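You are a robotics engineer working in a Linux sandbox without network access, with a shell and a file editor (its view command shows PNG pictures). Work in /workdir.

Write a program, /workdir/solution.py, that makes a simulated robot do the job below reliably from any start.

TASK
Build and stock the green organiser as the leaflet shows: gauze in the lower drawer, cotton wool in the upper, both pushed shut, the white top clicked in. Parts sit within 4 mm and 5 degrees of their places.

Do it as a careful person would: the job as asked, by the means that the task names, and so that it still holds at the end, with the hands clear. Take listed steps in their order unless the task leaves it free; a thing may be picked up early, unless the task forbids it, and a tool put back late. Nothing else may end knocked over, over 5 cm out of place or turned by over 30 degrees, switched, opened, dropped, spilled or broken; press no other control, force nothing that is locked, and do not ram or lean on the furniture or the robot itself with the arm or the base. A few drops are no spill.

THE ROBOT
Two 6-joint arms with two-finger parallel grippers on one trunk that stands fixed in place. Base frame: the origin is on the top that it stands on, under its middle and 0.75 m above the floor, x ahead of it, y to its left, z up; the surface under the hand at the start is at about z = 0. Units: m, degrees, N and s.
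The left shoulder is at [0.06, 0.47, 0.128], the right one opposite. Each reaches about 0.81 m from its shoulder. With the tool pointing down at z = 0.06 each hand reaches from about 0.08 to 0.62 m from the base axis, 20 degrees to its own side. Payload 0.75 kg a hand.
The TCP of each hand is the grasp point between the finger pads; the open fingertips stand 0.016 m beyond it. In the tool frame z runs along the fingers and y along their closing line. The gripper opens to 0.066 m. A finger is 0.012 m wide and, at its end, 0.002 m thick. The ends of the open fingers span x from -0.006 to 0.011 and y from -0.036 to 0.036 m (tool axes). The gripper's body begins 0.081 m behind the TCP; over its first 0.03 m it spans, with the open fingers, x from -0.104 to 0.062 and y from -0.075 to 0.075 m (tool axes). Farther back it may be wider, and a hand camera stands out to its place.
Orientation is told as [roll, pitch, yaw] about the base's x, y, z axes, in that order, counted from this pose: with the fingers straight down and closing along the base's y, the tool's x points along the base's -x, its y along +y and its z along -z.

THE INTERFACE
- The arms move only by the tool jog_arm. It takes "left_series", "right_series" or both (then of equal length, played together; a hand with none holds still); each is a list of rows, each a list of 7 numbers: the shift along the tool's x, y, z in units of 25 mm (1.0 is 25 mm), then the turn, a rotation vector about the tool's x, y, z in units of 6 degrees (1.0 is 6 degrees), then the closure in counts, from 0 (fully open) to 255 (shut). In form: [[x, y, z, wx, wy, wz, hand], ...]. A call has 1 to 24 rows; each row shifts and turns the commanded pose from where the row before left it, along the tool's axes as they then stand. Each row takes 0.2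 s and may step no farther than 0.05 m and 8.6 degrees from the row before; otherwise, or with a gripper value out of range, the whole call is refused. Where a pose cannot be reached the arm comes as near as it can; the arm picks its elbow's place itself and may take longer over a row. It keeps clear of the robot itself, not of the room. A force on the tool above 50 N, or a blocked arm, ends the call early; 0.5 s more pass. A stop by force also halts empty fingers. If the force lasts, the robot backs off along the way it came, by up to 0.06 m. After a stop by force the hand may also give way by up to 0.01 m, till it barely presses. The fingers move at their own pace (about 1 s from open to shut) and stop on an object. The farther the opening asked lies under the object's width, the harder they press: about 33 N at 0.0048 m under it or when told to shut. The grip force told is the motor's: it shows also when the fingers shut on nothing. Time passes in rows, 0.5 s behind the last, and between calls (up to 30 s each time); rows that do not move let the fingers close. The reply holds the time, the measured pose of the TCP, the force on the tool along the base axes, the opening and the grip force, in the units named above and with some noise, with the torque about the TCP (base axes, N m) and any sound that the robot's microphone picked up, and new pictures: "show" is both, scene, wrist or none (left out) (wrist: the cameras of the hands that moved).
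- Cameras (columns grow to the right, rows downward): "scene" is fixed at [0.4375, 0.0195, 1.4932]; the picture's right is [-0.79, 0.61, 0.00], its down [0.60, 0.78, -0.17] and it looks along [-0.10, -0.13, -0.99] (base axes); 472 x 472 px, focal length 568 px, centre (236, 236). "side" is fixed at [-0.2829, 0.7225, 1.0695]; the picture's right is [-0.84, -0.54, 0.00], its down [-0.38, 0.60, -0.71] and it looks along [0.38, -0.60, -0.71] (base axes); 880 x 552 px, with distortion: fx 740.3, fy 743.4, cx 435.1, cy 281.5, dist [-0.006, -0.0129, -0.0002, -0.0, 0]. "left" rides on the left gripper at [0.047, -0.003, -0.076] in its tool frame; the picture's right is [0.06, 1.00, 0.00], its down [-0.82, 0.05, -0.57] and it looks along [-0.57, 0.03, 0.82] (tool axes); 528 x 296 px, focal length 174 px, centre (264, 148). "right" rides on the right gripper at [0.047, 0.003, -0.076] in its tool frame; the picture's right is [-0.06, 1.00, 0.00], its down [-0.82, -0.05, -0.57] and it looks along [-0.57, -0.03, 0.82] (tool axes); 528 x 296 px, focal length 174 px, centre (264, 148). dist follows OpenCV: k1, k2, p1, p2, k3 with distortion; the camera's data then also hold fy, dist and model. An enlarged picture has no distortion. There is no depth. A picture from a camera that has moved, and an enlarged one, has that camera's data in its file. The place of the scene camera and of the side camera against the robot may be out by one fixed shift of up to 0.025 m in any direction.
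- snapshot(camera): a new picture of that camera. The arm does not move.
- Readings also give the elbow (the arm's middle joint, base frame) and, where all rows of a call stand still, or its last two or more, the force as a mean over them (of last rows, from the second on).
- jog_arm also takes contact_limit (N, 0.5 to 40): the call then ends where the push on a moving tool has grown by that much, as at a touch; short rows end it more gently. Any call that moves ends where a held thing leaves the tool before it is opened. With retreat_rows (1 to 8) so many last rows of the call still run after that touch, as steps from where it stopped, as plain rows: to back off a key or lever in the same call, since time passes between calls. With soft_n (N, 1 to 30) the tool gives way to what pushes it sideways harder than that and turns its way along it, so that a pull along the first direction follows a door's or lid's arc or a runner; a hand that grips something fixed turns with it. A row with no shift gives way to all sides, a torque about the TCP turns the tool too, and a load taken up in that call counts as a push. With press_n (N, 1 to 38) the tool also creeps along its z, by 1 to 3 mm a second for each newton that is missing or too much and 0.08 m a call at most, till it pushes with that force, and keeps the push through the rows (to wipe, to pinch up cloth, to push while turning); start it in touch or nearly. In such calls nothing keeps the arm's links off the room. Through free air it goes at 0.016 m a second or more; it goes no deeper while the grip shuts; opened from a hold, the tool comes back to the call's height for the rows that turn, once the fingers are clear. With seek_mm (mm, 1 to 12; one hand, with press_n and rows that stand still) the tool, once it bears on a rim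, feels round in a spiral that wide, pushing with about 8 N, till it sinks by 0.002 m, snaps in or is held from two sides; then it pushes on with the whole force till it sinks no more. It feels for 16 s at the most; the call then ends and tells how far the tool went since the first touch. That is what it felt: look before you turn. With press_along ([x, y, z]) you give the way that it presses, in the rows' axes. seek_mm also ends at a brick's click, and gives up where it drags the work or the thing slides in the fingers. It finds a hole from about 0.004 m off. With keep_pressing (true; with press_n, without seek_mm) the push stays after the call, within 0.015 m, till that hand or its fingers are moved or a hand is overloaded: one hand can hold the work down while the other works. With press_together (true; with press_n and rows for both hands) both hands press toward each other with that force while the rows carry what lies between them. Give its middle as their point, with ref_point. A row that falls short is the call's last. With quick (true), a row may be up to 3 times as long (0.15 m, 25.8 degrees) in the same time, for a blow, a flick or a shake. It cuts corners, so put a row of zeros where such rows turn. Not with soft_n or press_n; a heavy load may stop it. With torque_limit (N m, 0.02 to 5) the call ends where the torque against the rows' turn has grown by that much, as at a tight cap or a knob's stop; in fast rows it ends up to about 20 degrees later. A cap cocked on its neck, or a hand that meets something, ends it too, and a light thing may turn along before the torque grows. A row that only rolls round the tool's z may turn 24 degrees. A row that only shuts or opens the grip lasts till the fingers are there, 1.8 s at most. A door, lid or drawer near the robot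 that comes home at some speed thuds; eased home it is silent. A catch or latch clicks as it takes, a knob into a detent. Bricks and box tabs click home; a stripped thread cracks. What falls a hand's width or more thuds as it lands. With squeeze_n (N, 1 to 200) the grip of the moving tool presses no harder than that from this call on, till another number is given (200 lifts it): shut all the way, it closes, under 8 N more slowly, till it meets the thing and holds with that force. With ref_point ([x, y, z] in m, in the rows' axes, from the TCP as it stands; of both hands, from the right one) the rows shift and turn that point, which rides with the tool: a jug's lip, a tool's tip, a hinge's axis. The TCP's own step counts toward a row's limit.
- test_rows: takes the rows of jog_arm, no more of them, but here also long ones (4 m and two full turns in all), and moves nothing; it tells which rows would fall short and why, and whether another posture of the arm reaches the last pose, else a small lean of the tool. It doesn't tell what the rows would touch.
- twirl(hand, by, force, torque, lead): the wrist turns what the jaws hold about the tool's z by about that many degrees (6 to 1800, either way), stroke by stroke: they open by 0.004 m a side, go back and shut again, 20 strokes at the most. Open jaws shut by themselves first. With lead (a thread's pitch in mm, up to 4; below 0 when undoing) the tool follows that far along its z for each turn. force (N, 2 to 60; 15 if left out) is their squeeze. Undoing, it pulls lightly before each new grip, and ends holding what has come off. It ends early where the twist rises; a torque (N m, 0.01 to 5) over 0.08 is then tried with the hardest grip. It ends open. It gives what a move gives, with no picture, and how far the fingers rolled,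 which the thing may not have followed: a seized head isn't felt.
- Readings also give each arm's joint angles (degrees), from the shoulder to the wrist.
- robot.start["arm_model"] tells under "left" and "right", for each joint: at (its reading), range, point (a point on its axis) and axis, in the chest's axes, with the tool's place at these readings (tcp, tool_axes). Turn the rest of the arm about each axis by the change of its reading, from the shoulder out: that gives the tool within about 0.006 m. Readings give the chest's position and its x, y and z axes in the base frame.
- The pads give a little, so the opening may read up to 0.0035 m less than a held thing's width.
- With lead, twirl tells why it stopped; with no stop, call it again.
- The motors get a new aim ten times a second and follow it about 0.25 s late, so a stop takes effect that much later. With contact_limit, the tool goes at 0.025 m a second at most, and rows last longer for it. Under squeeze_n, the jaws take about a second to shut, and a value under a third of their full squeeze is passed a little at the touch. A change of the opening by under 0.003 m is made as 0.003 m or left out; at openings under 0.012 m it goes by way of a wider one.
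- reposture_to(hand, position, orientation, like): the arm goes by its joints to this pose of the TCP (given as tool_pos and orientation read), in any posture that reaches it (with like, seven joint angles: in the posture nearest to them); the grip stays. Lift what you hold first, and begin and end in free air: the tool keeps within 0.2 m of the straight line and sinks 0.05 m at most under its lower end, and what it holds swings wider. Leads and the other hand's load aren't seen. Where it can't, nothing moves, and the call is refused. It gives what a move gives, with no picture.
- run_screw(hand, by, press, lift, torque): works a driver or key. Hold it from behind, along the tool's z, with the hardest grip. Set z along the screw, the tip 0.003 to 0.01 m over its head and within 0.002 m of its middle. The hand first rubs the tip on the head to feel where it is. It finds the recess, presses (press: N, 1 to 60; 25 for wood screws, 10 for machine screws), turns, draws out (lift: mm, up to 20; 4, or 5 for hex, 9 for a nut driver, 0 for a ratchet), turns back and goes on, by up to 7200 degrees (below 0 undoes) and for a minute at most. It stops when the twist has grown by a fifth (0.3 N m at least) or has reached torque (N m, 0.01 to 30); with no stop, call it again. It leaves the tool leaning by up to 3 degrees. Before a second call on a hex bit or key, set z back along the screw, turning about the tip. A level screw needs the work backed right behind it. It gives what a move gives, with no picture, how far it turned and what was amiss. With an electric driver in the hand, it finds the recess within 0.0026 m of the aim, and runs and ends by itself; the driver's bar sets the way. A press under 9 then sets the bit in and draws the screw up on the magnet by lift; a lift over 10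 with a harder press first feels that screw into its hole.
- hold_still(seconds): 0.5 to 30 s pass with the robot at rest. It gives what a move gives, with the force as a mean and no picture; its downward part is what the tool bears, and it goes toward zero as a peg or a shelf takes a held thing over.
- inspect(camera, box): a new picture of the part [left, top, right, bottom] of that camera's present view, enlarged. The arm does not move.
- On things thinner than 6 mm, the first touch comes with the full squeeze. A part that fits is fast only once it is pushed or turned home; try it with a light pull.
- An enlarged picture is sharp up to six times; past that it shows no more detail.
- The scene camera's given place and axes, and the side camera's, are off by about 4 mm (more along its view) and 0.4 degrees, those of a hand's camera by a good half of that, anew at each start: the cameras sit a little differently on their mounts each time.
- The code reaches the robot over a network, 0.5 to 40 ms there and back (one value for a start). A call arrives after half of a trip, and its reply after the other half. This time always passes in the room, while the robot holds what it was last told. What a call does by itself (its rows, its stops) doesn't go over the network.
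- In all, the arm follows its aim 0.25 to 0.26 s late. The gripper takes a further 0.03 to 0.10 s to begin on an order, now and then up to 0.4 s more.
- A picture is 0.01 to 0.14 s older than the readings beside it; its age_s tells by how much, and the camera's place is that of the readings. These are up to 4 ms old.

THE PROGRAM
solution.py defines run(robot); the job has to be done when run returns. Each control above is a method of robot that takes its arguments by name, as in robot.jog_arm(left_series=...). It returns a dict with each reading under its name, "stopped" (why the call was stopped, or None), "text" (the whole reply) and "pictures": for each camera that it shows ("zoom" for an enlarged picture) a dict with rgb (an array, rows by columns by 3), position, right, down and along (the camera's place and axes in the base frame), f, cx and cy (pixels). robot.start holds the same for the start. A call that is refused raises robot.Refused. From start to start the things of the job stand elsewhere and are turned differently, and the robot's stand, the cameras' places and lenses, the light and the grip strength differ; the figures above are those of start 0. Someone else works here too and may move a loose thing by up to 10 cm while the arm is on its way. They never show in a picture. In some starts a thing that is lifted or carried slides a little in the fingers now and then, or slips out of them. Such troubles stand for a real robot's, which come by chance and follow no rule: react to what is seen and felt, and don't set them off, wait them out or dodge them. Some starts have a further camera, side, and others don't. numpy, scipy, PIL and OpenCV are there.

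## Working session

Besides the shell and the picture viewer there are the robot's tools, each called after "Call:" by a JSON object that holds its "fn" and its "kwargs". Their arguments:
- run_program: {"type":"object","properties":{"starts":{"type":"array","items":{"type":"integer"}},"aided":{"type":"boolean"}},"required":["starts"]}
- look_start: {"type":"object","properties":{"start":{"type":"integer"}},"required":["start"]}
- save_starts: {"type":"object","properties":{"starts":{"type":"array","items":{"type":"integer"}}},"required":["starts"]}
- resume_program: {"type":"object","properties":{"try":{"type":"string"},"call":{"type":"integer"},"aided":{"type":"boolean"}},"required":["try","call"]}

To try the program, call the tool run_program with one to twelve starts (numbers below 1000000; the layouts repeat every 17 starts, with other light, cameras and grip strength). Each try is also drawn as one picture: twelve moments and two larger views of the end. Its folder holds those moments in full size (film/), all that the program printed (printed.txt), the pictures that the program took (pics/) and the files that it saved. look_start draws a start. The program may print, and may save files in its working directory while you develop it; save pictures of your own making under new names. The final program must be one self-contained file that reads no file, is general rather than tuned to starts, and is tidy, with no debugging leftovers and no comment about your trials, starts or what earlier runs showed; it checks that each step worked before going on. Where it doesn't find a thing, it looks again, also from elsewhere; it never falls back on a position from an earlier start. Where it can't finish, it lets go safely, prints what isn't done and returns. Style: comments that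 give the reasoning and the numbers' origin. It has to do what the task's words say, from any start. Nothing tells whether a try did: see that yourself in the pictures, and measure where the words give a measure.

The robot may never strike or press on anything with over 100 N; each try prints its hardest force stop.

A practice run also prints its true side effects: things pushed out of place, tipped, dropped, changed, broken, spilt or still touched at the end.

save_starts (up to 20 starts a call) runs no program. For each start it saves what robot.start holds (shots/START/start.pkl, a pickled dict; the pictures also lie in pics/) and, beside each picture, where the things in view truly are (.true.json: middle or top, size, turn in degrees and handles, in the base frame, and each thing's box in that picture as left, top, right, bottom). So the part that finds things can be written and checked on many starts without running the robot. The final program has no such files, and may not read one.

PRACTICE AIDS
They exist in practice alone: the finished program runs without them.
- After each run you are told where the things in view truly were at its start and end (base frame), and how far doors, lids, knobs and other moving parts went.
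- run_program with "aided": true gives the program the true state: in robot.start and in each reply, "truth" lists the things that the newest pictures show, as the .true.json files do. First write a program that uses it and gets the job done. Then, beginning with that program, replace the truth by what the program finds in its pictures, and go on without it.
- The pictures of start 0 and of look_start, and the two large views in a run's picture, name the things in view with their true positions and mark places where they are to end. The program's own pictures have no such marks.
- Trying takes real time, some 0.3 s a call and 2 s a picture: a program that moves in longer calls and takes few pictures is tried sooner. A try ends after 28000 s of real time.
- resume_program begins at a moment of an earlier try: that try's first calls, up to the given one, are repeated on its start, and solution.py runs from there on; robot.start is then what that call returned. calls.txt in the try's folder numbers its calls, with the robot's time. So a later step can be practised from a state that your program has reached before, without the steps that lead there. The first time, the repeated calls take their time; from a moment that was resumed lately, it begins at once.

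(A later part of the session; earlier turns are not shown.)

```bash
cd /workdir && ls && cat src/a_geometry.py src/b_shapes.py
```

```text
all_truth.txt
an1.py
an2.py
dev.py
e.py
exp_lib.py
kin0.py
meas.py
mont.py
pics
pm.py
pm2.py
runs
shellfit.pkl
shots
solution.py
src
start0
truth.py
v
import itertools
import math
from dataclasses import dataclass

import cv2
import numpy as np
from scipy import ndimage
from scipy.optimize import least_squares
from scipy.spatial import ConvexHull
from scipy.spatial.transform import Rotation

MM = 0.001
DEG = math.pi / 180
EX, EY, EZ = np.eye(3)


# --------------------------------------------------------------------------------------
# Poses (4 x 4 matrices)
# --------------------------------------------------------------------------------------

def rot(vector):
    return cv2.Rodrigues(np.asarray(vector, float))[0]


def rotvec(matrix):
    return Rotation.from_matrix(matrix[..., :3, :3]).as_rotvec()


def pose(place=(0, 0, 0), axes=None):
    T = np.eye(4)
    T[:3, 3] = place
    if axes is not None:
        T[:3, :3] = axes
    return T


def shift(x=0.0, y=0.0, z=0.0):
    return pose((x, y, z))


def turn(axis, angle):
    return pose(axes=rot(np.asarray(axis) * angle))


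def inverse(T):
    return pose(-T[:3, :3].T @ T[:3, 3], T[:3, :3].T)


def apply(T, points):
    return np.asarray(points, float) @ T[:3, :3].T + T[:3, 3]


def small(step):
    """The pose of six numbers: a shift and a rotation vector."""
    return pose(step[:3], rot(step[3:6]))


def numbers(T):
    return np.r_[T[:3, 3], rotvec(T)]


def gap(A, B):
    """Distance and angle between two poses."""
    step = numbers(inverse(A) @ B)
    return norm(step[:3]), norm(step[3:])


def between(A, B, part):
    return A @ small(numbers(inverse(A) @ B) * part)


def norm(vector):
    return float(np.linalg.norm(vector))


def unit(vectors):
    vectors = np.asarray(vectors, float)
    return vectors / (np.linalg.norm(vectors, axis=-1, keepdims=True) + 1e-12)


def yaw_of(T):
    return math.atan2(T[1, 0], T[0, 0])


def wrap(angle, period=2 * math.pi):
    return (angle + period / 2) % period - period / 2


def level(x, y, z, yaw):
    return pose((x, y, z), rot(EZ * yaw))


# The tool's pose at orientation [0, 0, 0]: fingers down, closing along y.
DOWN = pose(axes=np.diag([-1.0, 1.0, -1.0]))


# --------------------------------------------------------------------------------------
# Shapes: unions of convex solids, with points along their edges and on their faces
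# --------------------------------------------------------------------------------------

def box(xs, ys, zs):
    return np.array([(x, y, z) for x in xs for y in ys for z in zs], float)


def prism(outline, zs):
    return np.array([(x, y, z) for x, y in outline for z in zs], float)


def ring(radius, z, count=24):
    angles = np.arange(count) * 2 * math.pi / count
    return np.c_[radius * np.cos(angles), radius * np.sin(angles), np.full(count, z)]


class Solids:
    """Convex solids, each given by its corners; tells what lies in them or behind them."""

    def __init__(self, corner_sets):
        self.corner_sets = [np.asarray(corners, float) for corners in corner_sets]
        self.hulls = [ConvexHull(corners) for corners in self.corner_sets]
        planes = [np.unique(hull.equations.round(7), axis=0) for hull in self.hulls]
        self.planes = np.vstack(planes)
        self.firsts = np.cumsum([0] + [len(p) for p in planes[:-1]])
        self.corners = np.vstack(self.corner_sets)
        self.low, self.high = self.corners.min(0), self.corners.max(0)

    def distance(self, points):
        """Below zero inside; outside, never more than the true distance."""
        heights = points @ self.planes[:, :3].T + self.planes[:, 3]
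        return np.maximum.reduceat(heights, self.firsts, axis=-1).min(-1)

    def cut(self, eye, points):
        """For each point: does the straight line from the eye to it pass through a solid?"""
        if not len(points):
            return np.zeros(0, bool)
        at_eye = (self.planes[:, :3] @ eye + self.planes[:, 3]).astype(np.float32)
        rate = ((points - eye) @ self.planes[:, :3].T).astype(np.float32)
        rate[np.abs(rate) < 1e-12] = 1e-12
        crossing = -at_eye / rate
        enters = np.maximum.reduceat(np.where(rate < 0, crossing, 0), self.firsts, axis=1)
        leaves = np.minimum.reduceat(np.where(rate > 0, crossing, 1), self.firsts, axis=1)
        return (np.maximum(enters, 0) < np.minimum(leaves, 1)).any(1)


class Shape(Solids):
    """A thing to be found in pictures. Corners and marks are given in mm at scale 1.

    marks: printed or punched outlines, as rows of point, direction and lighter side.
    paint: a colour's name, or a function that names the colour of each point in mm.
    """

    def __init__(self, corner_sets, paint, marks=(), spacing=3.0):
        super().__init__([np.asarray(corners, float) * MM for corners in corner_sets])
        self._sample_edges(spacing * MM)
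        marks = np.reshape(marks, (-1, 3, 3))
        self.points = np.vstack([self.points, marks[:, 0] * MM])
        self.along = np.vstack([self.along, unit(marks[:, 1])])
        self.lighter = np.vstack([self.lighter, unit(marks[:, 2])])
        self.faces = np.vstack([self.faces, np.tile(EZ, (len(marks), 2, 1))])
        self.round = np.r_[self.round, np.zeros(len(marks), bool)]
        self.weight = np.r_[self.weight, np.ones(len(marks))]
        self._sample_faces(2 * spacing * MM)
        self.colours = np.array([paint(*p) if callable(paint) else paint for p in self.skin / MM])
        self.middle = (self.low + self.high) / 2

    def _sample_edges(self, spacing):
        ends, parts, faces, first = [], [], [], 0
        for hull, corners in zip(self.hulls, self.corner_sets):
            normals = hull.equations[:, :3]
            for a, neighbours in enumerate(hull.neighbors):
                for opposite, b in enumerate(neighbours):
                    if a < b and normals[a] @ normals[b] < 0.999:
                        i, j = np.delete(hull.simplices[a], opposite)
                        count = round(norm(corners[i] - corners[j]) / spacing + 0.1)
                        parts += list((np.arange(count) + 0.5) / max(count, 1))
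                        ends += [(first + i, first + j)] * count
                        faces += [normals[[a, b]]] * count
            first += len(corners)
        ends, parts, faces = np.array(ends), np.array(parts), np.array(faces)
        start, span = self.corners[ends[:, 0]], self.corners[ends[:, 1]] - self.corners[ends[:, 0]]
        points, along = start + span * parts[:, None], unit(span)

        # Where solids touch, an edge may be flush or a hollow corner: probe a circle round it.
        angles = (np.arange(24) + 0.5) * math.pi / 12
        across = np.cross(along, faces[:, 0])
        filled = np.mean([self.distance(points + 0.2 * MM * (math.cos(a) * faces[:, 0] + math.sin(a) * across)) < 0
                          for a in angles], axis=0)
        bend = np.arccos(np.clip((faces[:, 0] * faces[:, 1]).sum(1), -1, 1))
        outward = unit(faces.sum(1))
        free = self.distance(points + 0.2 * MM * outward) > 0
        ridge = free & (filled < (math.pi - bend) / (2 * math.pi) + 0.06)
        hollow = (filled > 0.62) & (filled < 0.9)
        # Light comes from above, so along a ridge the face that looks up is the lighter one.
        upward = (faces[:, :, 2].max(1) > 0.8) & ridge & (bend > 50 * DEG)
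        lighter = -unit(outward * (1, 1, 0)) * upward[:, None]
        faces[hollow] = 0

        keep = ridge | hollow
        self.ends, self.parts = ends[keep], parts[keep]
        self.points, self.along, self.faces = points[keep], along[keep], faces[keep]
        self.lighter, self.round = lighter[keep], (ridge & (bend < 35 * DEG))[keep]
        self.weight = np.where(hollow, 0.25, 1.0)[keep]

    def _sample_faces(self, spacing):
        random = np.random.default_rng(0)
        triangles = np.vstack([c[h.simplices] for h, c in zip(self.hulls, self.corner_sets)])
        normals = np.vstack([h.equations[:, :3] for h in self.hulls])
        areas = np.linalg.norm(np.cross(triangles[:, 1] - triangles[:, 0], triangles[:, 2] - triangles[:, 0]), axis=1) / 2
        count = int(np.clip(areas.sum() / spacing ** 2, 300, 1500))
        which = np.searchsorted(np.cumsum(areas), (np.arange(count) + 0.5) / count * areas.sum())
        points = np.einsum("nk,nkj->nj", random.dirichlet(np.ones(3), count), triangles[which])
        outside = self.distance(points + 0.2 * MM * normals[which]) > 0
        self.skin, self.skin_normals = points[outside], normals[which][outside]

    def edges_seen(self, eye):
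        """Indices of the edge points that show from the eye (in the shape's frame)."""
        rays = unit(eye - self.points)
        facing = np.einsum("nkj,nj->nk", self.faces, rays)
        index = np.flatnonzero((facing.max(1) >= 0) & (~self.round | (facing.min(1) <= 0)))
        lifted = self.points[index] + 0.1 * MM * self.faces[index].sum(1) + 0.3 * MM * rays[index]
        return index[~self.cut(eye, lifted)]

    def skin_seen(self, eye):
        index = np.flatnonzero((unit(eye - self.skin) * self.skin_normals).sum(1) > 0.2)
        return index[~self.cut(eye, self.skin[index] + 0.2 * MM * self.skin_normals[index])]
```

```bash
cd /workdir && cat src/c_models.py src/d_vision.py
```

```text
# --------------------------------------------------------------------------------------
# The kit. Lengths are mm, measured from enlarged pictures and given for a shell 240 mm wide;
# the whole kit comes in one common scale, which is found from the shell.
# Shell frame: x to the right as seen from the drawers' side, y to the back, z up from its foot.
# --------------------------------------------------------------------------------------

FLOOR, RIM = 2.2, 99.6
INSIDE_Y = 73.4                          # inner faces of the front and back walls
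BAY_LEFT, BAY_RIGHT = -117.4, -31.3      # inner faces of the drawers' bay
BAY_X = (BAY_LEFT + BAY_RIGHT) / 2
RAIL, LEDGE = 46.0, 91.5                 # what the upper drawer and the top rest on
TRAY_LEFT, TRAY_RIGHT = -28.8, 117.4     # inner faces of the part that takes the dividers
TRAY_X = (TRAY_LEFT + TRAY_RIGHT) / 2
LOW_Y, TALL_Y = -23.0, 18.9              # grooves of the long dividers
THIRD = 24.35                            # grooves of the low short dividers, from the tray's middle
PLATE = 1.42                             # half a divider's thickness
DRAWER_X, DRAWER_Y, DRAWER_Z = 41.9, 74.7, 39.0
TOP_X, TOP_Y, TOP_Z = 42.3, 72.55, 16.4


def groove(x, y, facing, foot, height):
    """Two ribs with flared tops, standing out from a wall; facing 0 is toward +y."""
    section = ((1.7, foot), (4.15, foot), (4.15, height), (1.7, height - 4))
    return [apply(level(x, y, 0, facing * DEG), [(side * u, v, z) for u, z in section for v in (0, 3.6)])
            for side in (-1, 1)]


def floor_holes():
    """The tray's floor has patches of oval holes, lying and standing by turns."""
    patches = [(k * 48.45, -48.75, 2, 2) for k in (-1, 0, 1)] + [(0, -2.05, 9, 1)] + [(k * 37.3, 47.45, 4, 1) for k in (-1, 1)]
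    marks = []
    for x, y, columns, rows in patches:
        for i, j in itertools.product(range(2 * columns + 1), range(2 * rows + 1)):
            if (i + j) % 2 == 0:
                a, b, phase = (2.0, 3.15, 0) if j % 2 else (3.15, 2.0, math.pi / 2)
                for angle in phase + np.arange(6) * math.pi / 3:
                    c, s = math.cos(angle), math.sin(angle)
                    point = (TRAY_X + x + (i - columns) * 6.01 + a * c, y + (j - rows) * 6.71 + b * s, FLOOR)
                    marks.append([point, (-a * s, b * c, 0), (b * c, a * s, 0)])
    return marks


def make_shell():
    def corner(radius, k):   # the rounded front right corner
        return 108.5 + radius * math.sin(k * math.pi / 8), -64.5 - radius * math.cos(k * math.pi / 8)

    bay, front_height = (BAY_LEFT, BAY_RIGHT), 42.5
    solids = [prism([(-120, -76), (-120, 76), (120, 76)] + [corner(11.5, k) for k in range(5)], (0, FLOOR)),
              box((-120, BAY_LEFT), (-76, INSIDE_Y), (FLOOR, RIM)),
              box((BAY_RIGHT, TRAY_LEFT), (-76, INSIDE_Y), (FLOOR, RIM)),
              box((-120, 120), (INSIDE_Y, 76), (FLOOR, RIM)),
              box(bay, (-76, -INSIDE_Y), (90.4, RIM)),
              box(bay, (-76, -68.6), (RAIL - 2, RAIL)),
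              box((TRAY_LEFT, 108.5), (-76, -INSIDE_Y), (FLOOR, front_height))]
    solids += [prism([corner(r, j) for r in (8.9, 11.5) for j in (k, k + 1)], (FLOOR, front_height)) for k in range(4)]
    for xs in ((BAY_LEFT, BAY_LEFT + 6.5), (BAY_RIGHT - 6.5, BAY_RIGHT)):
        solids += [box(xs, (-INSIDE_Y, INSIDE_Y), (LEDGE - 2, LEDGE)), box(xs, (-68.6, INSIDE_Y), (RAIL - 2, RAIL))]
    ys = np.linspace(-64.5, INSIDE_Y, 7)   # the right wall sweeps up toward the back
    zs = np.polyval(np.polyfit([-64.5, -40, 0, 40, INSIDE_Y], [front_height, 49.9, 61.6, 79.3, RIM], 4), ys)
    solids += [[(x, ys[j], z) for x in (TRAY_RIGHT, 120) for j in (k, k + 1) for z in (FLOOR, zs[j])] for k in range(6)]
    for y, height in ((LOW_Y, 40), (TALL_Y, 60)):
        solids += groove(TRAY_LEFT, y, -90, FLOOR, height) + groove(TRAY_RIGHT, y, 90, FLOOR, height)
    solids += groove(TRAY_X, INSIDE_Y, 180, FLOOR, 56.7)
    solids += groove(TRAY_X - THIRD, -INSIDE_Y, 0, FLOOR, 37.3) + groove(TRAY_X + THIRD, -INSIDE_Y, 0, FLOOR, 37.3)
    return Shape(solids, "green", floor_holes())


def divider_solids(length, height, grooves=()):
    """A plate along x on its tapered foot, with grooves on both faces."""
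    half = length / 2
    solids = [np.vstack([box((-half, half), (-PLATE, PLATE), (6, height)), box((1 - half, half - 1), (-0.7, 0.7), (0,))])]
    for x in grooves:
        solids += groove(x, PLATE, 0, 6, height - 4) + groove(x, -PLATE, 180, 6, height - 4)
    return solids


def make_drawer():
    x, y, heights = DRAWER_X, DRAWER_Y, (1.8, DRAWER_Z)
    solids = [prism([(-x, -y), (x, -y), (x, y - 3.8), (x - 3.3, y), (3.3 - x, y), (-x, y - 3.8)], (0, 1.8)),
              box((-x, x), (-y, 1.9 - y), heights), box((3.3 - x, x - 3.3), (y - 1.9, y), heights),
              box((-9.5, 9.5), (-y - 12, -y), (14.7, 26.5))]
    for side in (-1, 1):
        solids += [box((side * x, side * (x - 1.9)), (1.9 - y, y - 3.8), heights),
                   prism([(side * (x - u), y - v) for u, v in ((0, 3.8), (1.9, 3.8), (3.3, 1.9), (3.3, 0))], heights)]
    return Shape(solids, "green")


def make_top():
    x, y, wall, heights = TOP_X, TOP_Y, 2.5, (3, TOP_Z)
    solids = [np.vstack([box((-x, x), (-y, y), (3,)), box((1 - x, x - 1), (1 - y, y - 1), (0,))]),
              box((wall - x, x - wall), (-1.7, 1.7), heights)]
    for side in (-1, 1):
        solids += [box((-x, x), (side * y, side * (y - wall)), heights),
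                   box((side * x, side * (x - wall)), (wall - y, y - wall), heights)]
    return Shape(solids, "white")


def make_bottle():
    def paint(x, y, z):
        return "white" if z > 94 else "brown" if z > 64 or z < 8 else "blue" if z > 54 or z < 16 else "any"

    return Shape([np.vstack([ring(17.2, 0), ring(17.2, 76), ring(14, 84), ring(8.5, 92)]),
                  np.vstack([ring(10.8, 92), ring(10.8, 110.2)])], paint, spacing=2.5)


def make_cotton():
    outline = [(sx * x, sy * y) for sx in (-1, 1) for sy in (-1, 1) for x, y in ((23, 42), (20.5, 49), (13, 52))]
    return Shape([prism(outline, (0, 23))], "white")


SHELL, DRAWER, TOP, BOTTLE, COTTON = make_shell(), make_drawer(), make_top(), make_bottle(), make_cotton()
GAUZE = Shape([box((-24.5, 24.5), (-52.75, 52.75), (0, 19.9))], lambda x, y, z: "blue" if z < 19.8 else "label")


@dataclass
class Divider:
    name: str
    length: float
    height: float
    grooves: tuple
    racked: tuple        # its place on the board on which the dividers come
    seat: tuple          # x, y and turn (degrees) in the shell
    mouth: float         # height of the higher of the two grooves that take it

    def __post_init__(self):
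        self.solids = divider_solids(self.length, self.height, self.grooves)
        self.shape = Shape(self.solids, "white", spacing=2)


FRONT_ROW, BACK_ROW = (LOW_Y - PLATE - INSIDE_Y) / 2, (TALL_Y + PLATE + INSIDE_Y) / 2
DIVIDERS = [Divider("tall long divider", 144.9, 65.6, (0,), (0, -4.8), (TRAY_X, TALL_Y, 0), 60),
            Divider("low long divider", 144.9, 43.6, (-THIRD, THIRD), (0, -59), (TRAY_X, LOW_Y, 0), 40),
            Divider("left short divider", 47.9, 40.1, (), (-68.7, -113.7), (TRAY_X - THIRD, FRONT_ROW, 90), 42),
            Divider("right short divider", 47.9, 40.1, (), (-1.5, -113.7), (TRAY_X + THIRD, FRONT_ROW, 90), 42),
            Divider("tall short divider", 52.2, 59.9, (), (66.5, -113.7), (TRAY_X, BACK_ROW, 90), 64)]
BOARD = 8.3              # thickness of the boards on which the parts are laid out
RACK = Shape([box((-106.9, 106.9), (-141, 141), (0, BOARD))]
             + [solid + (*d.racked, BOARD) for d in DIVIDERS for solid in d.solids],
             lambda x, y, z: "white" if z > BOARD + 0.1 else "wood" if y < 20 else "any")


# --------------------------------------------------------------------------------------
# Pictures, and fitting a shape's edges to them
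# --------------------------------------------------------------------------------------

class View:
    """A picture with its camera. `camera` is the pose of (right, down, along) in the frame
    in which things are to be measured; `screens` are (solids, pose, scale) that hide things."""

    def __init__(self, picture, camera=None, screens=()):
        self.rgb = np.asarray(picture["rgb"], np.float32)
        self.f = float(picture["f"])
        self.centre = np.array([picture["cx"], picture["cy"]], float) - 0.5   # to pixel indices
        self.size = np.array(self.rgb.shape[1::-1])
        self.camera = given_camera(picture) if camera is None else camera
        self.screens = list(screens)
        self.smooth = cv2.GaussianBlur(self.rgb, (0, 0), 0.6)

    def pixels(self, points):
        local = apply(inverse(self.camera), points)
        depth = local[..., 2:]
        return np.where(depth > 0.01, local[..., :2] / np.maximum(depth, 0.01) * self.f + self.centre, -1e4)

    def rays(self, pixels):
        flat = (np.asarray(pixels, float) - self.centre) / self.f
        return np.concatenate([flat, np.ones_like(flat[..., :1])], -1) @ self.camera[:3, :3].T

    def at_height(self, pixels, z):
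        rays = self.rays(pixels)
        return self.camera[:3, 3] + rays * (z - self.camera[2, 3]) / rays[..., 2:]

    def shows(self, points, border=3):
        pixels = self.pixels(points)
        shown = ((pixels >= border) & (pixels < self.size - 1 - border)).all(-1)
        for solids, T, scale in self.screens:
            back = inverse(T)
            shown[shown] = ~solids.cut(apply(back, self.camera[:3, 3]) / scale, apply(back, points[shown]) / scale)
        return shown

    def edges(self, shape, T, scale):
        """The shape's edge points in view: their indices, pixels and normals in the picture."""
        index = shape.edges_seen(apply(inverse(T), self.camera[:3, 3]) / scale)
        index = index[self.shows(apply(T, shape.points[index] * scale))]
        points = apply(T, shape.points[index] * scale)
        pixels = self.pixels(points)
        tangents = self.pixels(points + MM * shape.along[index] @ T[:3, :3].T) - pixels
        return index, pixels, unit(tangents)[:, ::-1] * (1, -1)


def given_camera(picture):
    u, _, vt = np.linalg.svd(np.array([picture["right"], picture["down"], picture["along"]], float).T)
    return pose(picture["position"], u @ vt)


def sample(image, pixels):
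    """The image between its pixels, at an array of (column, row)."""
    flat = pixels.reshape(-1, 2).astype(np.float32)
    padded = np.resize(flat, (-(-len(flat) // 1000), 1000, 2))   # remap limits a map's sides
    values = cv2.remap(image, padded, None, cv2.INTER_LINEAR, borderMode=cv2.BORDER_REPLICATE)
    return values.reshape(-1, *image.shape[2:])[:len(flat)].reshape(*pixels.shape[:-1], *image.shape[2:])


def edge_offers(view, shape, T, scale, reach):
    """Across each visible edge point of the shape, the picture's strongest edges within `reach` px.

    Returns the points' indices, the edges' offsets (px) and merits (0 to 1), the points' weights,
    and how each point moves across its edge with the shape's shift, turn and relative growth.
    """
    index, pixels, normals = view.edges(shape, T, scale)
    if len(index) < 3:
        return None
    offsets = np.arange(-reach - 1, reach + 1.01, 0.5)
    lengthwise = normals[:, None, None, ::-1] * (-1, 1) * np.array([-2, -1, 0, 1, 2])[:, None]
    spots = pixels[:, None, None] + normals[:, None, None] * offsets[:, None, None] + lengthwise
    profile = sample(view.smooth, spots).mean(2)
    slope = profile[:, 2:] - profile[:, :-2]
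    shade = slope.mean(-1)
    strength = np.sqrt(shade ** 2 + 2 * ((slope - shade[..., None]) ** 2).sum(-1))
    before, here, after = strength[:, :-2], strength[:, 1:-1], strength[:, 2:]
    place = offsets[2:-2] + 0.25 * (after - before) / np.maximum(2 * here - before - after, 1e-6)
    contrast = here / (profile[:, 2:-2].mean(-1) + 20)
    merit = np.where((here >= before) & (here > after), contrast ** 2 / (contrast ** 2 + 0.03 ** 2), 0)
    merit *= np.sqrt(here / (here.max(1, keepdims=True) + 1e-6))

    local = shape.points[index] * scale
    points = apply(T, local)
    lighter = ((view.pixels(points + MM * shape.lighter[index] @ T[:3, :3].T) - pixels) * normals).sum(1)
    merit *= np.where(shade[:, 1:-1] * np.sign(lighter)[:, None] < -0.7 * here, 0.35, 1)
    best = np.argsort(-merit, axis=1)[:, :4]

    eye_frame = apply(inverse(view.camera), points)
    pull = np.c_[normals, -(normals * eye_frame[:, :2]).sum(1) / eye_frame[:, 2]] * view.f / eye_frame[:, 2:]
    pull = pull @ view.camera[:3, :3].T @ T[:3, :3]
    motion = np.c_[pull, np.cross(local, pull), (local * pull).sum(1)]
    # Points that crowd together in the picture tell no more than a few would.
    apart = np.linalg.norm(view.pixels(points + 3 * MM * shape.along[index] @ T[:3, :3].T) - pixels, axis=1)
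    weight = shape.weight[index] * np.minimum(apart / 4, 1)
    return index, np.take_along_axis(place, best, 1), np.take_along_axis(merit, best, 1), weight, motion


def doubt(shifts, turns, growth=1e-6, about=(0, 0, 0)):
    """Covariance of a pose and scale: shifts in mm, turns in degrees about a point of the shape."""
    spread = np.diag(np.r_[np.broadcast_to(shifts, 3) * MM, np.broadcast_to(turns, 3) * DEG, growth])
    spread[:3, 3:6] = np.cross(about, spread[3:6, 3:6]).T
    return spread @ spread.T


@dataclass
class Fit:
    pose: np.ndarray
    scale: float
    match: float = 0.0            # share of the expected edges that the pictures show
    support: float = 0.0          # weighted number of edge points found
    covariance: np.ndarray = None


def fit_edges(views, shape, guess, scale, covariance, reach=6, start=None, seeds=24):
    """Refines a pose, believed to be `guess` with that covariance, till the edges meet the pictures'.

    Thin walls give double edges and so false minima; several seeds are annealed side by side.
    """
    fit = Fit(guess if start is None else start, scale, covariance=covariance)
    random = np.random.default_rng(0)
    # Neighbouring points err alike, so their pull is reckoned as that of points 1.5 px in doubt.
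    stiffness = np.linalg.inv(covariance) * 1.5 ** 2
    for span, count in ((reach, seeds), (max(3, reach / 2), seeds // 2 + 1), (2, 1)):
        found = [o for o in (edge_offers(v, shape, fit.pose, fit.scale, span) for v in views) if o]
        if not found:
            return Fit(guess, scale, covariance=covariance)
        _, place, merit, weight, motion = (np.concatenate(column) for column in zip(*found))
        drift = np.r_[numbers(inverse(guess) @ fit.pose), fit.scale / scale - 1]
        seed_spread = np.linalg.inv((motion.T * weight) @ motion / weight.sum() * 16 / span ** 2 + stiffness / 2)
        steps = random.standard_normal((count, 7)) @ np.linalg.cholesky((seed_spread + seed_spread.T) / 2).T
        steps[0] = 0
        for blur in np.geomspace(span / 2.5, 0.6, 8):
            miss = place - (steps @ motion.T)[..., None]
            share = merit * np.exp(-0.5 * np.minimum((miss / blur) ** 2, 60))
            met = share.max(-1) @ weight
            share *= (weight / (share.sum(-1) + 0.15))[..., None]
            normal = (motion.T * share.sum(-1)[:, None]) @ motion + stiffness
            pull = (share * miss).sum(-1) @ motion - (drift + steps) @ stiffness
            steps += np.linalg.solve(normal, pull[..., None])[..., 0]
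        best = np.argmax(met - 0.3 * np.einsum("si,ij,sj->s", drift + steps, stiffness, drift + steps))
        fit = Fit(fit.pose @ small(steps[best]), fit.scale * (1 + steps[best, 6]), met[best] / weight.sum(),
                  met[best], np.linalg.inv(normal[best]) * 1.5 ** 2)
    return fit


def edge_maps(view, blur):
    """How near each pixel lies to an edge of each of eight directions, less the clutter there."""
    log = np.log(view.smooth + 20)   # makes edges equally strong in dim and in bright light
    dx, dy = (cv2.Sobel(log, cv2.CV_32F, *order, scale=1 / 8) for order in ((1, 0), (0, 1)))
    xx, yy, xy = ((a * b).mean(-1) for a, b in ((dx, dx), (dy, dy), (dx, dy)))
    angle = 0.5 * np.arctan2(2 * xy, xx - yy)
    merit = (xx + yy) / (xx + yy + 0.04 ** 2)
    maps = np.dstack([cv2.GaussianBlur(merit * np.cos(angle - k * math.pi / 8) ** 16, (0, 0), blur) for k in range(8)])
    return (maps - 0.7 * maps.mean(-1, keepdims=True)) * max(blur, 1)


def direction_of(normals):
    return np.round(np.arctan2(normals[..., 1], normals[..., 0]) * 8 / math.pi).astype(int) % 8


def search_edges(view, shape, guess, scale, reach, rolls, depths, keep=4):
    """Poses near the guess that are worth refining: the shape's outline is slid over the picture
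    by up to `reach` px, at several turns about the vertical (degrees) and relative distances."""
    maps = edge_maps(view, 1.6)
    pad = int(reach) + 60
    maps = np.pad(maps, ((pad, pad), (pad, pad), (0, 0)))
    steps = np.arange(-int(reach), int(reach) + 1, 2)
    slides = ((steps[:, None] * maps.shape[1] + steps) * 8).ravel()
    index, _, _ = view.edges(shape, guess, scale)
    index = index[shape.weight[index] > 0.5]
    if len(index) < 8:
        return []
    index = index[np.linspace(0, len(index) - 1, min(len(index), 400)).astype(int)]
    middle = apply(guess, shape.points[index].mean(0) * scale)
    eye = view.camera[:3, 3]
    found = []
    for roll in rolls:
        for depth in depths:
            T = pose(eye + (middle - eye) * depth, rot(EZ * roll * DEG)) @ pose(-middle) @ guess
            points = apply(T, shape.points[index] * scale)
            pixels = view.pixels(points)
            tangents = view.pixels(points + MM * shape.along[index] @ T[:3, :3].T) - pixels
            columns, rows = (np.clip(pixels.round(), -59, view.size + 58).astype(int) + pad).T
            cells = (rows * maps.shape[1] + columns) * 8 + direction_of(tangents[:, ::-1] * (1, -1))
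            score = maps.ravel()[slides[:, None] + cells].mean(1).reshape(len(steps), -1)
            peaks = np.argwhere((score == ndimage.maximum_filter(score, 3)) & (score >= 0.85 * score.max()))
            found += [(score[r, c], T, np.array([steps[c], steps[r]])) for r, c in peaks]
    chosen = []
    for _, T, slide in sorted(found, key=lambda item: -item[0]):
        if len(chosen) < keep and all(norm(slide - other) > 4 for _, other in chosen):
            chosen.append((T, slide))
    poses = []
    for T, slide in chosen:
        old, new = unit(view.rays([view.pixels(middle), view.pixels(middle) + slide]))
        poses.append(pose(eye, rot(np.cross(old, new))) @ pose(-eye) @ T)
    return poses
```

```bash
cd /workdir && cat exp_lib.py e.py dev.py truth.py mont.py; ls runs
```

```text
import pickle, time
JOINTS=[0,1,3,4,5,6]
class Kin:
    def __init__(s,m):
        s.q0=np.radians(m['at'])[JOINTS];s.P=np.array(m['point'])[JOINTS]+[0,0,0.128];s.A=unit(np.array(m['axis'])[JOINTS])
        U,_,V=np.linalg.svd(np.array(m['tool_axes']).T);s.T0=pose(np.array(m['tcp'])+[0,0,0.128],U@V)
    def fk(s,q):
        T=np.eye(4);A=[];P=[]
        for i in range(6):
            A.append(T[:3,:3]@s.A[i]);P.append(apply(T,s.P[i]))
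            R=rot(s.A[i]*(q[i]-s.q0[i]));T=T@pose(s.P[i]-R@s.P[i],R)
        T=T@s.T0;A=np.array(A);P=np.array(P)
        return T,np.vstack([np.cross(A,T[:3,3]-P).T,A.T])
    def ik(s,G,q):
        q=q.copy()
        for i in range(60):
            T,J=s.fk(q);e=np.r_[G[:3,3]-T[:3,3],rotvec(G[:3,:3]@T[:3,:3].T)]
            d=np.linalg.solve(J.T@J+1e-6*np.eye(6),J.T@e);q+=d*min(1,0.3/(np.abs(d).max()+1e-12))
            if np.abs(e).max()<1e-7:break
        return q
LOG=[]
class A:
    def __init__(s,robot,n):
        s.robot=robot;s.n=n;s.k=Kin(robot.start['arm_model'][n]);s.r=robot.start;s.cmd=s.read();s.g=0
    def read(s):
        r,p,y=np.radians(s.r[s.n+'_orientation'])
        return pose(s.r[s.n+'_tool_pos'],rot(EZ*y)@rot(EY*p)@rot(EX*r))@DOWN
    def go(s,G,step=0.03,ang=7,**k):
        d,a=gap(s.cmd,G);n=max(1,int(np.ceil(max(d/step,a/DEG/ang))))
        P=[between(s.cmd,G,(i+1)/n) for i in range(n)]
        for i in range(0,n,24):
            rows=[]
            for T in P[i:i+24]:
                v=numbers(inverse(s.cmd)@T);rows.append([*map(float,v[:3]/0.025),*map(float,v[3:]/DEG/6),s.g]);s.cmd=T
            s.r=s.robot.jog_arm(**{s.n+'_series':rows},**k)
            LOG.append(dict(kind='move',arm=s.n,cmd=s.cmd.copy(),r={a:b for a,b in s.r.items() if a!='text'}))
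            if s.r['stopped']: print('STOP',s.r['stopped']);s.cmd=s.read();break
        return s.r
    def look(s,name,zoom=(),cam=None):
        cam=cam or s.n
        r=s.robot.snapshot(camera=cam);ps=[r['pictures'][cam]]
        for b in zoom: ps.append(s.robot.inspect(camera=cam,box=list(b))['pictures']['zoom'])
        LOG.append(dict(kind='look',name=name,arm=s.n,cam=cam,cmd=s.cmd.copy(),pics=ps,r={a:b for a,b in s.r.items() if a not in('text','pictures')},truth=r.get('truth')))
        for i,p in enumerate(ps): cv2.imwrite(f'{name}_{i}.png',p['rgb'][:,:,::-1])
def proj(p,X):
    d=np.asarray(X)-p['position'];z=d@p['along']
    return np.array([p['cx']+p['f']*(d@p['right'])/z,p['cy']+p['f']*(d@p['down'])/z]),z
def fixed(robot,cam,X,size,name,arm=None):
    p=robot.start['pictures'][cam]
    uv,d=proj(p,X);h=size/2*p['f']/d
    H,W=p['rgb'].shape[:2];uv=np.clip(uv,h,[W-h,H-h])
    r=robot.inspect(camera=cam,box=[int(uv[0]-h),int(uv[1]-h),int(uv[0]+h),int(uv[1]+h)])
    p=r['pictures']['zoom'];cv2.imwrite(name+'.png',p['rgb'][:,:,::-1])
    LOG.append(dict(kind='look',name=name,cam=cam,pics=[p],truth=r.get('truth'),r=arm and {a:b for a,b in arm.r.items() if a not in('text','pictures')}))
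def P(x,y,z,yaw=0,pitch=0,roll=0):
    return pose((x,y,z),rot(EZ*yaw*DEG)@rot(EY*pitch*DEG)@rot(EX*roll*DEG))@DOWN
def done():
    pickle.dump(LOG,open('log.pkl','wb'));print('\n'*3000)

def run(robot):
    try: main(robot)
    except Exception:
        import traceback;traceback.print_exc()
    done()
def main(robot):
    R=A(robot,'right');L=A(robot,'left');rng=np.random.default_rng(1)
    R.go(P(.28,-.2,.22,30,0))
    for i in range(26):
        yaw=rng.uniform(-40,130);T=P(0,0,0,40,rng.uniform(-30,10),rng.uniform(-20,20))@turn(EZ,(40-yaw)*DEG)
        d=rng.uniform(.13,.19);T[:3,3]=np.array([.37,-.11,0.02])-apply(T,[-0.0,rng.uniform(-.04,.04),d]);T[2,3]=max(T[2,3],.15)
        R.go(T);R.look(f'c{i:02d}')
    T=P(.38,-.12,.15,90,0);R.go(T);R.look('f00')
    k=1
    for ax in range(3):
        for s in (1,1,-1,-1,-1,-1,1,1):
            T=T@pose(np.eye(3)[ax]*s*.003);R.go(T);R.look(f'f{k:02d}');k+=1
    for s in (1,1,-1,-1,-1,-1,1,1):
        T=T@turn(EZ,s*1.5*DEG);R.go(T);R.look(f'f{k:02d}');k+=1
    for g in (60,120,180,220,240,255):
        R.g=g;R.go(T);R.look(f'g{g:03d}');print(g,R.r['right_gripper_width'],R.r['right_grip_force'],R.r['time'])
import pickle,sys,time,glob,json,os
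for f in ['a_geometry','b_shapes','c_models','d_vision']: exec(open(f'/workdir/src/{f}.py').read())
np.set_printoptions(precision=2,suppress=True,linewidth=200)
def draw(view,items,S=2,G=0.7):
    im=(255*(np.clip(view.rgb[:,:,::-1],0,255)/255)**G).astype('u1');im=cv2.resize(im,None,fx=S,fy=S,interpolation=cv2.INTER_CUBIC)
    for k,(shape,T,s) in enumerate(items):
        i,px,n=view.edges(shape,T,s)
        for p in px: cv2.circle(im,tuple(np.round(((p+.5)*S-.5)*8).astype(int)),5,[(0,0,255),(255,0,255),(0,200,255),(255,80,0)][k%4],-1,cv2.LINE_AA,3)
    return im
def tile(ims,cols,out):
    h=max(i.shape[0] for i in ims);w=max(i.shape[1] for i in ims);M=np.zeros((-(-len(ims)//cols)*h,cols*w,3),'u1')
    for k,i in enumerate(ims): M[k//cols*h:k//cols*h+i.shape[0],k%cols*w:k%cols*w+i.shape[1]]=i
    cv2.imwrite(out,M)
import json,glob,pickle
def things(s):
    seen={}
    for f in glob.glob(f'/workdir/shots/{s}/pics/*.true.json'):
        for t in json.load(open(f))['things']:
            seen[(t['name'],tuple(t['centre']))]=t
    return [t for k,t in sorted(seen.items())]
def start(s): return pickle.load(open(f'/workdir/shots/{s}/start.pkl','rb'))
import sys,cv2,numpy as np,os
# usage: [G=gamma] [S=scale] mont.py out cols files...
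out=sys.argv[1];cols=int(sys.argv[2]);fs=sys.argv[3:]
S=float(os.environ.get('S',1));G=float(os.environ.get('G',0.7))
ims=[cv2.imread(f) for f in fs]
ims=[cv2.resize(i,None,fx=S,fy=S,interpolation=cv2.INTER_AREA if S<1 else cv2.INTER_CUBIC) for i in ims]
h=max(i.shape[0] for i in ims);w=max(i.shape[1] for i in ims)
rows=-(-len(ims)//cols)
M=np.zeros((rows*h,cols*w,3),np.uint8)
for k,i in enumerate(ims):
    i=(255*(i/255.)**G).astype(np.uint8)
    cv2.putText(i,os.path.basename(fs[k])[:-4][:30],(3,12),0,0.4,(0,255,255),1)
    M[k//cols*h:k//cols*h+i.shape[0],k%cols*w:k%cols*w+i.shape[1]]=i
cv2.imwrite(out,M)
002_start10
003_start2
004_start1
004_start3
006_start1
007_start1
008_start1
009_start1
009_start18
```

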